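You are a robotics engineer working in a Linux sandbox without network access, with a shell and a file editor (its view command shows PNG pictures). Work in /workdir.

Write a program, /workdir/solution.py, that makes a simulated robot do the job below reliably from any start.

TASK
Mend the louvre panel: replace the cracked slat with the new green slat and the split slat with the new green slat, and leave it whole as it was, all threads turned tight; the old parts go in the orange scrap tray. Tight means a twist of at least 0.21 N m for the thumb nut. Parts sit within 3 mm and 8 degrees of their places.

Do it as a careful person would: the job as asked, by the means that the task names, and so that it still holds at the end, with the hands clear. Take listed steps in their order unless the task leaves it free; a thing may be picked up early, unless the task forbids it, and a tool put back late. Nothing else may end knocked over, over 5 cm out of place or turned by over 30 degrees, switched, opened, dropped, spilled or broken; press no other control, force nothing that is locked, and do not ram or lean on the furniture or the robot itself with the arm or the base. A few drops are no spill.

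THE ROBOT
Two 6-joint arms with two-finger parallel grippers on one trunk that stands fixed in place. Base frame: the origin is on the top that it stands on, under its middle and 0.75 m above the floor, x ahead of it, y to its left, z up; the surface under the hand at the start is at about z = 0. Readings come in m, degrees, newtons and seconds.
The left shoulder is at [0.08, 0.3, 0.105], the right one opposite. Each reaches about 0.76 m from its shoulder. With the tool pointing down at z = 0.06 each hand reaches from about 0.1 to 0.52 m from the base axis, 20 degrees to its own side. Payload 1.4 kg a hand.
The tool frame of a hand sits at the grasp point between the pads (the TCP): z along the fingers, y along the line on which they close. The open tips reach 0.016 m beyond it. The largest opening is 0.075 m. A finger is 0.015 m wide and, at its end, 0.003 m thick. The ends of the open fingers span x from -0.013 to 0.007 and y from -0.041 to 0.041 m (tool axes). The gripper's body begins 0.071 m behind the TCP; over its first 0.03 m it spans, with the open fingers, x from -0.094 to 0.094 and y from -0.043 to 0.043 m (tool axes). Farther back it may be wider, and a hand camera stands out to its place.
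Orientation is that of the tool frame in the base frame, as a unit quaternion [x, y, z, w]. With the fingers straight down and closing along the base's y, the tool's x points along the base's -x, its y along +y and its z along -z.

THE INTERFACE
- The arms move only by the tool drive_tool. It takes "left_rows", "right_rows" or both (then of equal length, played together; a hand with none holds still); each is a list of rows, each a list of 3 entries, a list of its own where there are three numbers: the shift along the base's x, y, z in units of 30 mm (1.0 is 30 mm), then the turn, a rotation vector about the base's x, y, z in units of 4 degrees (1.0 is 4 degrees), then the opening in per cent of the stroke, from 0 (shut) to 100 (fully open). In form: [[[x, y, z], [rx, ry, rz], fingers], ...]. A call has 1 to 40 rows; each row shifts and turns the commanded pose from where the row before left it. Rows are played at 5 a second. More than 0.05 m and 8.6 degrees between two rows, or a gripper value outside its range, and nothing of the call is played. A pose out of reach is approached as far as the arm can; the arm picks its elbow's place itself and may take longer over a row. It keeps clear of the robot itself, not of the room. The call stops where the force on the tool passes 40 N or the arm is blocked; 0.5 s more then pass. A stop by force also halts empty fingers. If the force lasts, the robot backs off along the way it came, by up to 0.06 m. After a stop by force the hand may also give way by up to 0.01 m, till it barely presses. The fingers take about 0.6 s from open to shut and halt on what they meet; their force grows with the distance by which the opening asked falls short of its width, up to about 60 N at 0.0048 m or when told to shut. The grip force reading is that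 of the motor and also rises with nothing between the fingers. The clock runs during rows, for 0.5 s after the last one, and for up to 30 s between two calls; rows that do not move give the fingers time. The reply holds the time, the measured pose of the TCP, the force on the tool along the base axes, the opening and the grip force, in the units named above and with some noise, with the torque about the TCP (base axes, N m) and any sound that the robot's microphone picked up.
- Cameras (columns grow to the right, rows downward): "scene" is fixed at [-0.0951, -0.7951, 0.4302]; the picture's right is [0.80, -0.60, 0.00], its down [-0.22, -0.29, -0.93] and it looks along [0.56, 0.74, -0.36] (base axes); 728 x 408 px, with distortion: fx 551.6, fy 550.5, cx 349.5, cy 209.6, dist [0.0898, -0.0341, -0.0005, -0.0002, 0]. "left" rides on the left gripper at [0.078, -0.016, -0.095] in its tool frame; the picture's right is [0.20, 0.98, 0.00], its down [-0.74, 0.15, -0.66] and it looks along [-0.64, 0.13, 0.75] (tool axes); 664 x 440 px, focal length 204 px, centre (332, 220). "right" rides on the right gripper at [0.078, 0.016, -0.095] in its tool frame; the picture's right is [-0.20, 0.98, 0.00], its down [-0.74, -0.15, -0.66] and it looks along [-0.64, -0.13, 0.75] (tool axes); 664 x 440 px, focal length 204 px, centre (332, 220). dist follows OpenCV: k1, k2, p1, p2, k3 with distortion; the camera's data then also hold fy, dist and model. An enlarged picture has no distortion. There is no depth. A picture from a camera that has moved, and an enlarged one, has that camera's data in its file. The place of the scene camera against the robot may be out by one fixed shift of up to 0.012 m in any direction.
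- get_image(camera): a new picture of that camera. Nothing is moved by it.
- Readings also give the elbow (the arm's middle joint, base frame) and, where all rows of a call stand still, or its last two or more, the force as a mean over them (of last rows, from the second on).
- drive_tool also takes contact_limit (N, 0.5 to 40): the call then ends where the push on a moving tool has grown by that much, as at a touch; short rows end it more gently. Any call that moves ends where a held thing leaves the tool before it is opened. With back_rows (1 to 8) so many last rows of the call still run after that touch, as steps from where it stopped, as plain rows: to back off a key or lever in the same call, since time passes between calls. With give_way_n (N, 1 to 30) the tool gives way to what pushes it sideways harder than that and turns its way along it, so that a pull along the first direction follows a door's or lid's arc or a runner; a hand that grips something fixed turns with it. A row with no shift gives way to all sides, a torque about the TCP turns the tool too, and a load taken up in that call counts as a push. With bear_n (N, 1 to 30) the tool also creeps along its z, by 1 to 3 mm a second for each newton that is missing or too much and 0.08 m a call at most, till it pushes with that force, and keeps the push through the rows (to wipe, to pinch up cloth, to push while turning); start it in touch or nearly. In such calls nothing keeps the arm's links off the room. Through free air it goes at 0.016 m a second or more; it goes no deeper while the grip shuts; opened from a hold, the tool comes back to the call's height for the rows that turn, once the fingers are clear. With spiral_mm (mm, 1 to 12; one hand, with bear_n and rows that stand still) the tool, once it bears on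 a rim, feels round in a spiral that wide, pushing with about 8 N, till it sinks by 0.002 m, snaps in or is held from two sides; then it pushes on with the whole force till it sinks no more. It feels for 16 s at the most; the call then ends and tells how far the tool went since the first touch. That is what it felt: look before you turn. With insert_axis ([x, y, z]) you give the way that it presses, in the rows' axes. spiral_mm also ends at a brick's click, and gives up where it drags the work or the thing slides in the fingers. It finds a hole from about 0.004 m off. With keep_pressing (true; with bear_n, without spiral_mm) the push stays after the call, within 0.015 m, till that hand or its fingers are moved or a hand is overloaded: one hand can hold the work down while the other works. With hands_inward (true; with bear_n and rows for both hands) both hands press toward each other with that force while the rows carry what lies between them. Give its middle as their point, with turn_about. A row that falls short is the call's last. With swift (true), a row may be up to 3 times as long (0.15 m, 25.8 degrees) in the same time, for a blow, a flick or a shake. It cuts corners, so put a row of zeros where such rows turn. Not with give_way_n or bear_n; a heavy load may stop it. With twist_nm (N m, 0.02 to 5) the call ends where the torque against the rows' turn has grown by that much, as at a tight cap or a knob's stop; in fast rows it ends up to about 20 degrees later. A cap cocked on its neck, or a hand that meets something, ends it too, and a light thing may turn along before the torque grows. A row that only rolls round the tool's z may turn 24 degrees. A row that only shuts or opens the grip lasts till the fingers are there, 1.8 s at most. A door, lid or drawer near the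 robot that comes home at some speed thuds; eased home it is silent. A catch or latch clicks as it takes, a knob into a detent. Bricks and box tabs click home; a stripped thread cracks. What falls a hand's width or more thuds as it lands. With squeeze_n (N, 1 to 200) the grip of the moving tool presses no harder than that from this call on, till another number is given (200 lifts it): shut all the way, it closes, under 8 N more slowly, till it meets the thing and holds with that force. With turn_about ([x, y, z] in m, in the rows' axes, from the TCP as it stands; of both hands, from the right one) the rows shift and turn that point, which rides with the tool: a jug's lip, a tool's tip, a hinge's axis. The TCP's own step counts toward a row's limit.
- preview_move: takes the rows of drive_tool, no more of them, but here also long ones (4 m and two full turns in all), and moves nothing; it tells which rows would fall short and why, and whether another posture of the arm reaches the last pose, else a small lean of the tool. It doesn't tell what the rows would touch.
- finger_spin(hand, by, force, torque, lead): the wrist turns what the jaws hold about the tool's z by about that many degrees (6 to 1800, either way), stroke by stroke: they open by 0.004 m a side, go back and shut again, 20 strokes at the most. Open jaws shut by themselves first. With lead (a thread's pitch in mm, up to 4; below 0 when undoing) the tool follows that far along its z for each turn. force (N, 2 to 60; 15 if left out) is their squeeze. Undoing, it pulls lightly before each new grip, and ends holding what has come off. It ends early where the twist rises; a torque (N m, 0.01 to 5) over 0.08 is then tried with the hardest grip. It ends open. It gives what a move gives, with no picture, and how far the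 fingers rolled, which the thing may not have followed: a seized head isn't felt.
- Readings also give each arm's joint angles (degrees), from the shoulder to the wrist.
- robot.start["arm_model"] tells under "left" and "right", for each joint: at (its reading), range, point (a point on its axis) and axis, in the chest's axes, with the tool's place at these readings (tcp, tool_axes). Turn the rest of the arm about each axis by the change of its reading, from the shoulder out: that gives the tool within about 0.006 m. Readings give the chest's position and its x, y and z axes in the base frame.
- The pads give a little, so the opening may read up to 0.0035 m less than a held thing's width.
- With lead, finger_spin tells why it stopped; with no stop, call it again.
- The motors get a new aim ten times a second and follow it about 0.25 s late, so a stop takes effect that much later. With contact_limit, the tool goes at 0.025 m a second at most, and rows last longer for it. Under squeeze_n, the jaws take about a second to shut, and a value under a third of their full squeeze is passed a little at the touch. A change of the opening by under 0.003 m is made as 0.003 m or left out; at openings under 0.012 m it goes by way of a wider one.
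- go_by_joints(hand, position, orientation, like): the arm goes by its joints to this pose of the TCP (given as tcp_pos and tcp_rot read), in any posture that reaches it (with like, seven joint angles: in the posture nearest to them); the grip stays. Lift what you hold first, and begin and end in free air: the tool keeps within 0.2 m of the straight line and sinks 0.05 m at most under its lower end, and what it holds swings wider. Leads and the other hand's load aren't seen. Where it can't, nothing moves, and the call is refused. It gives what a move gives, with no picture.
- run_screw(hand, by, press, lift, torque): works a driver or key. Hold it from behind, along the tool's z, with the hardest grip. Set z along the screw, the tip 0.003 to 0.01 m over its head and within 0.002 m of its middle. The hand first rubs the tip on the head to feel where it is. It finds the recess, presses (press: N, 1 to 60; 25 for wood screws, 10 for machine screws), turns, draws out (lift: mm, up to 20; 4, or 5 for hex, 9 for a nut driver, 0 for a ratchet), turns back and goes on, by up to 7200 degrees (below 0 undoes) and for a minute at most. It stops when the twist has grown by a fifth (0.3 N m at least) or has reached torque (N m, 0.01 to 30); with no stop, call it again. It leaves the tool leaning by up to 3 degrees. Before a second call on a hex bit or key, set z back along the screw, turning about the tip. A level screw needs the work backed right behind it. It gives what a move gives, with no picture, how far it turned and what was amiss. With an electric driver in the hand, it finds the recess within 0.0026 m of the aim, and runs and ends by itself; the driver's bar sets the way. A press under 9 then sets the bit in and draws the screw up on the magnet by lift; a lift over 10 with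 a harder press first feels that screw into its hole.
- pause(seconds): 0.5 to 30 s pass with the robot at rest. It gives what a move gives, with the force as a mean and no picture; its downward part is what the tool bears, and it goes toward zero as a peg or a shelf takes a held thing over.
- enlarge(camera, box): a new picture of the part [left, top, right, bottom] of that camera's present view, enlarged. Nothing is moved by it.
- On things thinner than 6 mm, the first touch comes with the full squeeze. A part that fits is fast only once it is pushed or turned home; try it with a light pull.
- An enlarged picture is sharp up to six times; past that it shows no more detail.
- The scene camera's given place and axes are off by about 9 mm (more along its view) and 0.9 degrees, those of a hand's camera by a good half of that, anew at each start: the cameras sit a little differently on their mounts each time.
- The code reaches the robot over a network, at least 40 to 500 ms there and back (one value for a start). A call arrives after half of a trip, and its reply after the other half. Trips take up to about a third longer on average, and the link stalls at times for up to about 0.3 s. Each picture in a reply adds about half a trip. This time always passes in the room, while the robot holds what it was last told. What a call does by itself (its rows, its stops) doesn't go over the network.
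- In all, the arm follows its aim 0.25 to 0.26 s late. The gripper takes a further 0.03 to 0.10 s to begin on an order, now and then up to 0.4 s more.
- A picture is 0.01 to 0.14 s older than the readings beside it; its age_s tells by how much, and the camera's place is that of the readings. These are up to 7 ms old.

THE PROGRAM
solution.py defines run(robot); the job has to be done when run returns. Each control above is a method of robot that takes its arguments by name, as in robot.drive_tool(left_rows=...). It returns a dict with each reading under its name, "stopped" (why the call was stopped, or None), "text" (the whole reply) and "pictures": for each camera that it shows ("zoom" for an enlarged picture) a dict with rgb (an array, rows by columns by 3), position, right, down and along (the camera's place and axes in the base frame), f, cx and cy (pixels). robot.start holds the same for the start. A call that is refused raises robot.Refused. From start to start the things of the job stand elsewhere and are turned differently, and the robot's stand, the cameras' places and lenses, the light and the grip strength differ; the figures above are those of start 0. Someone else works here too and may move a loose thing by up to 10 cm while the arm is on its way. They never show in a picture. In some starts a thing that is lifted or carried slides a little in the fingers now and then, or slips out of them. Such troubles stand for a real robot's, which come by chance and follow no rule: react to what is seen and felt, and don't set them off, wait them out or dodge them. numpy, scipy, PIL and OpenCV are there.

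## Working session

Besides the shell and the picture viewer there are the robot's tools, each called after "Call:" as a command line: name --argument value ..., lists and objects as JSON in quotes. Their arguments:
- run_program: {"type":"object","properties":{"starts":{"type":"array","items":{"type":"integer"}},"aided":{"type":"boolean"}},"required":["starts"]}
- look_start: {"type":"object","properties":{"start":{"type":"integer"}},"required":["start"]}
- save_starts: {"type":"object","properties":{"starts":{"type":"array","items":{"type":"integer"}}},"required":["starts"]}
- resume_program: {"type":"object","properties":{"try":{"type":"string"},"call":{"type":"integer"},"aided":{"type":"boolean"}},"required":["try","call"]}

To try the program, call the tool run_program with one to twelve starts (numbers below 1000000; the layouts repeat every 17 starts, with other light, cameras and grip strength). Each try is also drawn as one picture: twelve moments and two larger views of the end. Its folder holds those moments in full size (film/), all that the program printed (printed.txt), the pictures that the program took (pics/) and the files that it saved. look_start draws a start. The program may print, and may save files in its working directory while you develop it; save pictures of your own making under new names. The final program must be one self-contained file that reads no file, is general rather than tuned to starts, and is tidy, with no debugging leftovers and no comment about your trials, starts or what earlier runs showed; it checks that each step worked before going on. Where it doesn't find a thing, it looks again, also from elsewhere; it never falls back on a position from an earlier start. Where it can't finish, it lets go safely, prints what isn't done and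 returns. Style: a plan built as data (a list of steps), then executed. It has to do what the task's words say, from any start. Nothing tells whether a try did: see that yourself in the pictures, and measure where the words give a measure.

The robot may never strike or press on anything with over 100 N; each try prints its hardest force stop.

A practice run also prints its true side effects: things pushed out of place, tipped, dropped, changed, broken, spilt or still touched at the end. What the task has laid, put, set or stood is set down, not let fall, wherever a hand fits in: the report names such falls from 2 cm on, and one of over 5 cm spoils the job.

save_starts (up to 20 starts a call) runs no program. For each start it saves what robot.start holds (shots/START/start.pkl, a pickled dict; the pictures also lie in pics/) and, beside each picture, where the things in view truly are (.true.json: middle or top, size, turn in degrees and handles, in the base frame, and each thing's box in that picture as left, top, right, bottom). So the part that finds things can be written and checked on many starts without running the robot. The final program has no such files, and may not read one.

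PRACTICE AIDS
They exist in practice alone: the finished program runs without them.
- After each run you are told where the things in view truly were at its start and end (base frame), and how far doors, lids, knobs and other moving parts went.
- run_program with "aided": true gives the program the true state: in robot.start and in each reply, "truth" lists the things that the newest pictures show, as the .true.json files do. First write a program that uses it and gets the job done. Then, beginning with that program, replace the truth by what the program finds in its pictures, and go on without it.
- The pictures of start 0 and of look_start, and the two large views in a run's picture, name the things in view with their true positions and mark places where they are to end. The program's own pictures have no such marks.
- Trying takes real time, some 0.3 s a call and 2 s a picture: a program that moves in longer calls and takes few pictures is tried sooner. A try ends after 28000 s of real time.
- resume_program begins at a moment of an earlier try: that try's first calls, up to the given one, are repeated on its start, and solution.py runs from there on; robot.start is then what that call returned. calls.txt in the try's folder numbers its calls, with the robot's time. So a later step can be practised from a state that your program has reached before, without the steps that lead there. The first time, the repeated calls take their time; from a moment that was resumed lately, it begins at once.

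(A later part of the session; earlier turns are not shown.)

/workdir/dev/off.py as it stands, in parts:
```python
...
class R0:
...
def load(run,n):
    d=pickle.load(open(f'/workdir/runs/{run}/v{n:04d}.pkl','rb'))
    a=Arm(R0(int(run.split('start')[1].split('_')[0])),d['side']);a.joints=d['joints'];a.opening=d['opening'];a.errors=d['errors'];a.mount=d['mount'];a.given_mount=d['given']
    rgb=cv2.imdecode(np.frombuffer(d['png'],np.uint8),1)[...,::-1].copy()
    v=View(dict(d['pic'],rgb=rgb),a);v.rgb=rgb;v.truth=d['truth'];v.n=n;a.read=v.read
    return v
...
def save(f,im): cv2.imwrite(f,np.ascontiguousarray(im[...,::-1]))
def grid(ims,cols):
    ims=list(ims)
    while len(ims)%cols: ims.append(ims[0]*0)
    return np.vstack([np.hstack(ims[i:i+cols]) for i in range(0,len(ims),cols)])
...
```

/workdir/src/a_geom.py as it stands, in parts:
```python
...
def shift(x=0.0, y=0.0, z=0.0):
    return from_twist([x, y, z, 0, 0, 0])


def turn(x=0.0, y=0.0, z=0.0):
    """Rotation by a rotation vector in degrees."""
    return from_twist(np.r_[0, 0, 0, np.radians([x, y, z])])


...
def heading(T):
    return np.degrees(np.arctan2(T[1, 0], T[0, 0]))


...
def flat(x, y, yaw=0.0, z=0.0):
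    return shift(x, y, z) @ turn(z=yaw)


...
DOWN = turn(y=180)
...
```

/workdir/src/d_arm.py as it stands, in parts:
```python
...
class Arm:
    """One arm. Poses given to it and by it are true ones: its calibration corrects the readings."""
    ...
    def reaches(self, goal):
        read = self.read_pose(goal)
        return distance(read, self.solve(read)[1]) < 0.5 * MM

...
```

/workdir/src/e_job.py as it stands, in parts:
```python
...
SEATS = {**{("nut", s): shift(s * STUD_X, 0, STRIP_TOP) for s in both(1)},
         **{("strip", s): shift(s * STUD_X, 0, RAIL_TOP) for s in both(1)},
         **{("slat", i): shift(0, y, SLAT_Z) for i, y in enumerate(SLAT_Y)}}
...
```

View /workdir/runs/010_start0/film.png

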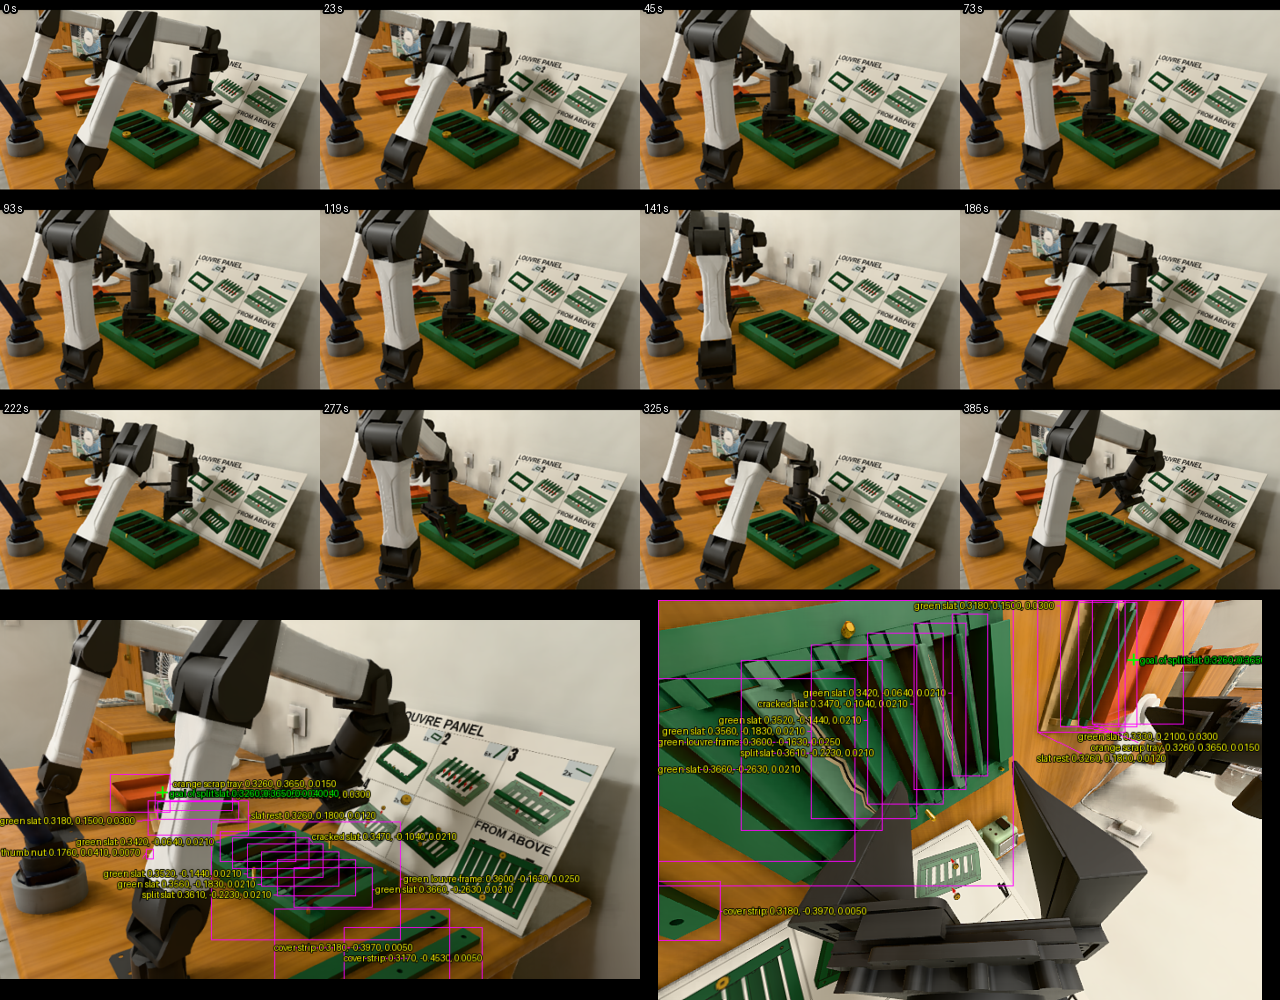

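```bash
cd /workdir; cat > dev/t8.py <<'E'
exec(open('/workdir/dev/off.py').read())
ims=[load('010_start0',n).rgb for n in (213,220,226,245)]
ims+= [np.asarray(R0(0).start['pictures'][k]['rgb']) for k in('left','right')]
save('tmp/a.png',grid(ims,2))
E
python3 dev/t8.py; cat shots/0/pics/*left.true.json | head -c 3000
```

```text
{"time_s": 0.0, "things": [{"name": "green louvre frame", "centre": [0.359, -0.162, 0.025], "size": [0.3, 0.221, 0.049], "yaw": -83.0, "tilt": 0, "foot_top_z": [0.0, 0.049], "box": [0, 96, 20, 125]}, {"name": "green slat", "centre": [0.342, -0.063, 0.021], "size": [0.033, 0.172, 0.038], "yaw": -83.0, "tilt": 0, "foot_top_z": [0.002, 0.04]}, {"name": "green slat", "centre": [0.333, 0.21, 0.03], "size": [0.033, 0.172, 0.038], "yaw": -104.0, "tilt": 0, "foot_top_z": [0.011, 0.049], "box": [193, 0, 276, 157]}, {"name": "green slat", "centre": [0.352, -0.143, 0.021], "size": [0.033, 0.172, 0.038], "yaw": -83.0, "tilt": 0, "foot_top_z": [0.002, 0.04]}, {"name": "green slat", "centre": [0.356, -0.182, 0.021], "size": [0.033, 0.172, 0.038], "yaw": -83.0, "tilt": 0, "foot_top_z": [0.002, 0.04]}, {"name": "green slat", "centre": [0.318, 0.15, 0.03], "size": [0.033, 0.172, 0.038], "yaw": -104.0, "tilt": 0, "foot_top_z": [0.011, 0.049], "box": [72, 0, 170, 124]}, {"name": "green slat", "centre": [0.366, -0.262, 0.021], "size": [0.033, 0.172, 0.038], "yaw": -83.0, "tilt": 0, "foot_top_z": [0.002, 0.04]}, {"name": "cover strip", "centre": [0.265, -0.173, 0.032], "size": [0.296, 0.029, 0.01], "yaw": -83.0, "tilt": 0, "foot_top_z": [0.027, 0.037]}, {"name": "cover strip", "centre": [0.443, -0.152, 0.032], "size": [0.296, 0.029, 0.01], "yaw": -83.0, "tilt": 0, "foot_top_z": [0.027, 0.037]}, {"name": "thumb nut", "centre": [0.265, -0.173, 0.044], "size": [0.028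, 0.028, 0.014], "yaw": -83.0, "tilt": 0, "foot_top_z": [0.037, 0.051]}, {"name": "thumb nut", "centre": [0.443, -0.152, 0.044], "size": [0.028, 0.028, 0.014], "yaw": -83.0, "tilt": 0, "foot_top_z": [0.037, 0.051]}, {"name": "cracked slat", "centre": [0.347, -0.103, 0.021], "size": [0.033, 0.172, 0.038], "yaw": -83.0, "tilt": 0, "foot_top_z": [0.002, 0.04]}, {"name": "split slat", "centre": [0.361, -0.222, 0.021], "size": [0.033, 0.172, 0.038], "yaw": -83.0, "tilt": 0, "foot_top_z": [0.002, 0.04]}, {"name": "orange scrap tray", "top": [0.326, 0.365, 0.004], "size": [0.14, 0.22], "yaw": -92.0}, {"name": "orange scrap tray", "centre": [0.326, 0.365, 0.015], "size": [0.15, 0.23, 0.03], "yaw": -92.0, "tilt": 0, "foot_top_z": [0.0, 0.03], "box": [321, 0, 621, 214]}, {"name": "slat rest", "centre": [0.326, 0.18, 0.012], "size": [0.13, 0.2, 0.024], "yaw": -104.0, "tilt": 0, "foot_top_z": [0.0, 0.024], "box": [112, 0, 310, 166]}]}
```

View /workdir/tmp/a.png

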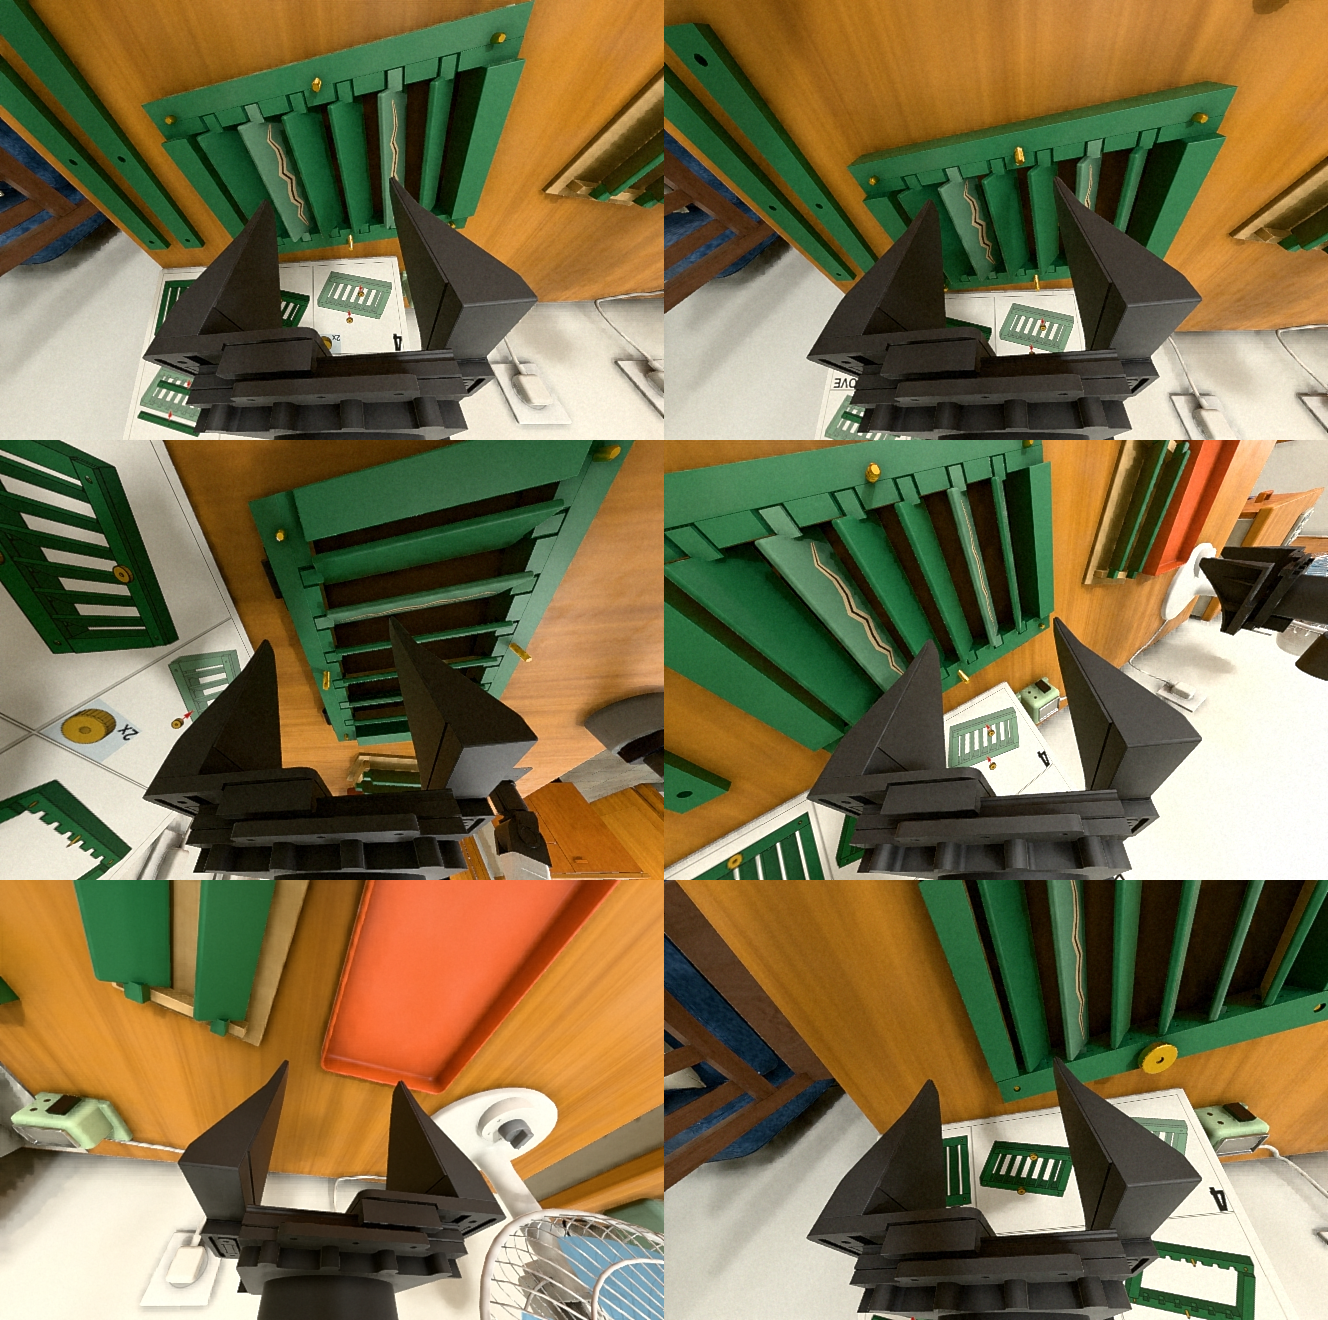

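```bash
cd /workdir; cat > dev/t9.py <<'E'
exec(open('/workdir/dev/off.py').read())
import json
def things(n):
    out={}
    for c in('left','right','scene'):
        for t in json.load(open(glob.glob(f'shots/{n}/pics/*{c}.true.json')[0]))['things']:
            if 'centre' in t: out[(t['name'],tuple(t['centre']))]=t
    return list(out.values())
def pose(t,z=None): 
    y=(t['yaw']+90+90)%180-90
    return flat(*t['centre'][:2],y,t['centre'][2] if z is None else z)
G=lambda p,x=-.015: turn(x=40)@shift(x,0,.0197)@turn(y=p)@DOWN
for n in range(17):
    T=things(n); R=Arm(R0(n),'right'); L=Arm(R0(n),'left')
    F=pose([t for t in T if 'frame' in t['name']][0],0)@shift(-.0055)
    new=sorted([pose(t) for t in T if t['name']=='green slat' and t['centre'][1]>.08],key=lambda p:p[1,3])
    tray=pose([t for t in T if 'tray' in t['name']][0],0)
    ok=lambda a,P:'+' if a.reaches(P) else '-'
    s=''
    for S in new+[F@SEATS['slat',4],F@SEATS['slat',1]]:
        s+=' '+','.join(ok(R,S@G(p))+ok(R,S@G(p)@shift(z=-.05))+ok(R,shift(z=.06)@S@G(p)) for p in(0,-8,-16,8))
    l=''.join(ok(L,F@flat(x,y,yaw,z)@turn(x=r)@DOWN) for x,y,z,yaw,r in((-.06,.2,.14,-60,0),(0,.16,.12,-90,0),(-.05,.14,.14,0,0),(-.1,.15,.1,-30,0),(.03,.22,.18,-90,0),(-.04,.12,.13,0,-30),(-.04,.05,.13,0,-30)))
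    l2=''.join(ok(L,P@DOWN) for P in (F@flat(-.03,.2,0,.017),F@flat(-.03,.2,0,.11),tray@flat(0,.03,0,.02),tray@flat(0,-.03,0,.12),tray@flat(-.06,0,0,.18)))
    print(n,np.round(F[:2,3],3),round(heading(F)),np.round(new[1][:2,3],3),round(heading(new[1])),s,l,l2)
print(np.degrees(R.limits))
E
python3 dev/t9.py
```

```text
0 [ 0.354 -0.163] 7 [0.333 0.21 ] -14  +++,+++,+++,+++ +++,+++,+++,+++ +++,+++,+++,+++ +++,+++,+++,+++ +--+-++ ++++-
1 [ 0.368 -0.184] -1 [0.33  0.204] 13  +++,+++,+++,+++ +++,+++,+++,++- +++,+++,+++,+++ +++,+++,+++,+++ ---+-++ ++++-
2 [ 0.347 -0.173] 2 [0.319 0.219] 10  +++,+++,+++,+++ +++,+++,+++,++- +++,+++,+++,+++ +++,+++,+++,+++ +--+-++ ++++-
3 [ 0.353 -0.164] -2 [0.322 0.238] -4  +++,+++,+++,+++ +++,+++,+++,+++ +++,+++,+++,+++ +++,+++,+++,+++ +--+-++ ++++-
4 [ 0.344 -0.173] -1 [0.34  0.208] -2  +++,+++,+++,+++ +++,+++,+++,+++ +++,+++,+++,+++ +++,+++,+++,+++ +--+-++ ++++-
5 [ 0.325 -0.168] -9 [0.33  0.225] -1  +++,+++,+++,+++ +++,+++,+++,+++ +++,+++,+++,+++ +++,+++,+++,+++ +--+-++ ++++-
6 [ 0.333 -0.18 ] -6 [0.335 0.213] 10  +++,+++,+++,+++ +++,+++,+++,++- +++,+++,+++,+++ +++,+++,+++,+++ ---+-++ ++++-
7 [ 0.333 -0.17 ] -12 [0.328 0.243] 1  +++,+++,+++,+++ +++,+++,+++,+++ +++,+++,+++,+++ +++,+++,+++,+++ ---+-++ ++++-
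8 [ 0.332 -0.188] -2 [0.335 0.232] 2  +++,+++,+++,+++ +++,+++,+++,+++ +++,+++,+++,+++ +++,+++,+++,+++ ---+-++ ++++-
9 [ 0.354 -0.178] 10 [0.318 0.214] 5  +++,+++,+++,+++ +++,+++,+++,+++ +++,+++,+++,+++ +++,+++,+++,+-- +--+-++ ++++-
10 [ 0.29  -0.167] -14 [0.264 0.23 ] 7  +++,+++,+++,+++ +++,+++,+++,+++ +++,+++,+++,+++ +++,+++,+++,+++ +--+-++ ++++-
11 [ 0.352 -0.169] -7 [0.346 0.207] -3  +++,+++,+++,+++ +++,+++,+++,+++ +++,+++,+++,+++ +++,+++,+++,+++ ---+-++ ++++-
12 [ 0.323 -0.19 ] -2 [0.32  0.225] -7  +++,+++,+++,+++ +++,+++,+++,+++ +++,+++,+++,+++ +++,+++,+++,+++ +--+-++ ++++-
13 [ 0.301 -0.167] -13 [0.269 0.233] -6  +++,+++,+++,+++ +++,+++,+++,+++ +++,+++,+++,+++ +++,+++,+++,+++ +--+-++ ++++-
14 [ 0.357 -0.184] 6 [0.32  0.211] 12  +++,+++,+++,+++ +++,+++,+++,++- +++,+++,+++,+++ +++,+++,+++,+++ ---+-++ ++++-
15 [ 0.356 -0.184] -6 [0.34  0.222] 5  +++,+++,+++,+++ +++,+++,+++,++- +++,+++,+++,+++ +++,+++,+++,+++ ---+-++ ++++-
16 [ 0.334 -0.185] -5 [0.313 0.2  ] -1  +++,+++,+++,+++ +++,+++,+++,+++ +++,+++,+++,+++ +++,+++,+++,+++ ---+-++ ++++-
[[-148.  173.]
 [ -88.  118.]
 [   2.  175.]
 [ -88.   88.]
 [   2.  178.]
 [-118.  118.]]
```

```bash
cd /workdir; cat > dev/t8.py <<'E'
exec(open('/workdir/dev/off.py').read())
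ims=[cv2.resize(load('010_start0',n).rgb,(664,440)) for n in (149,150,155,156,162,170)]
save('tmp/a.png',grid(ims,2))
E
python3 dev/t8.py
```

```text
(no output)
```

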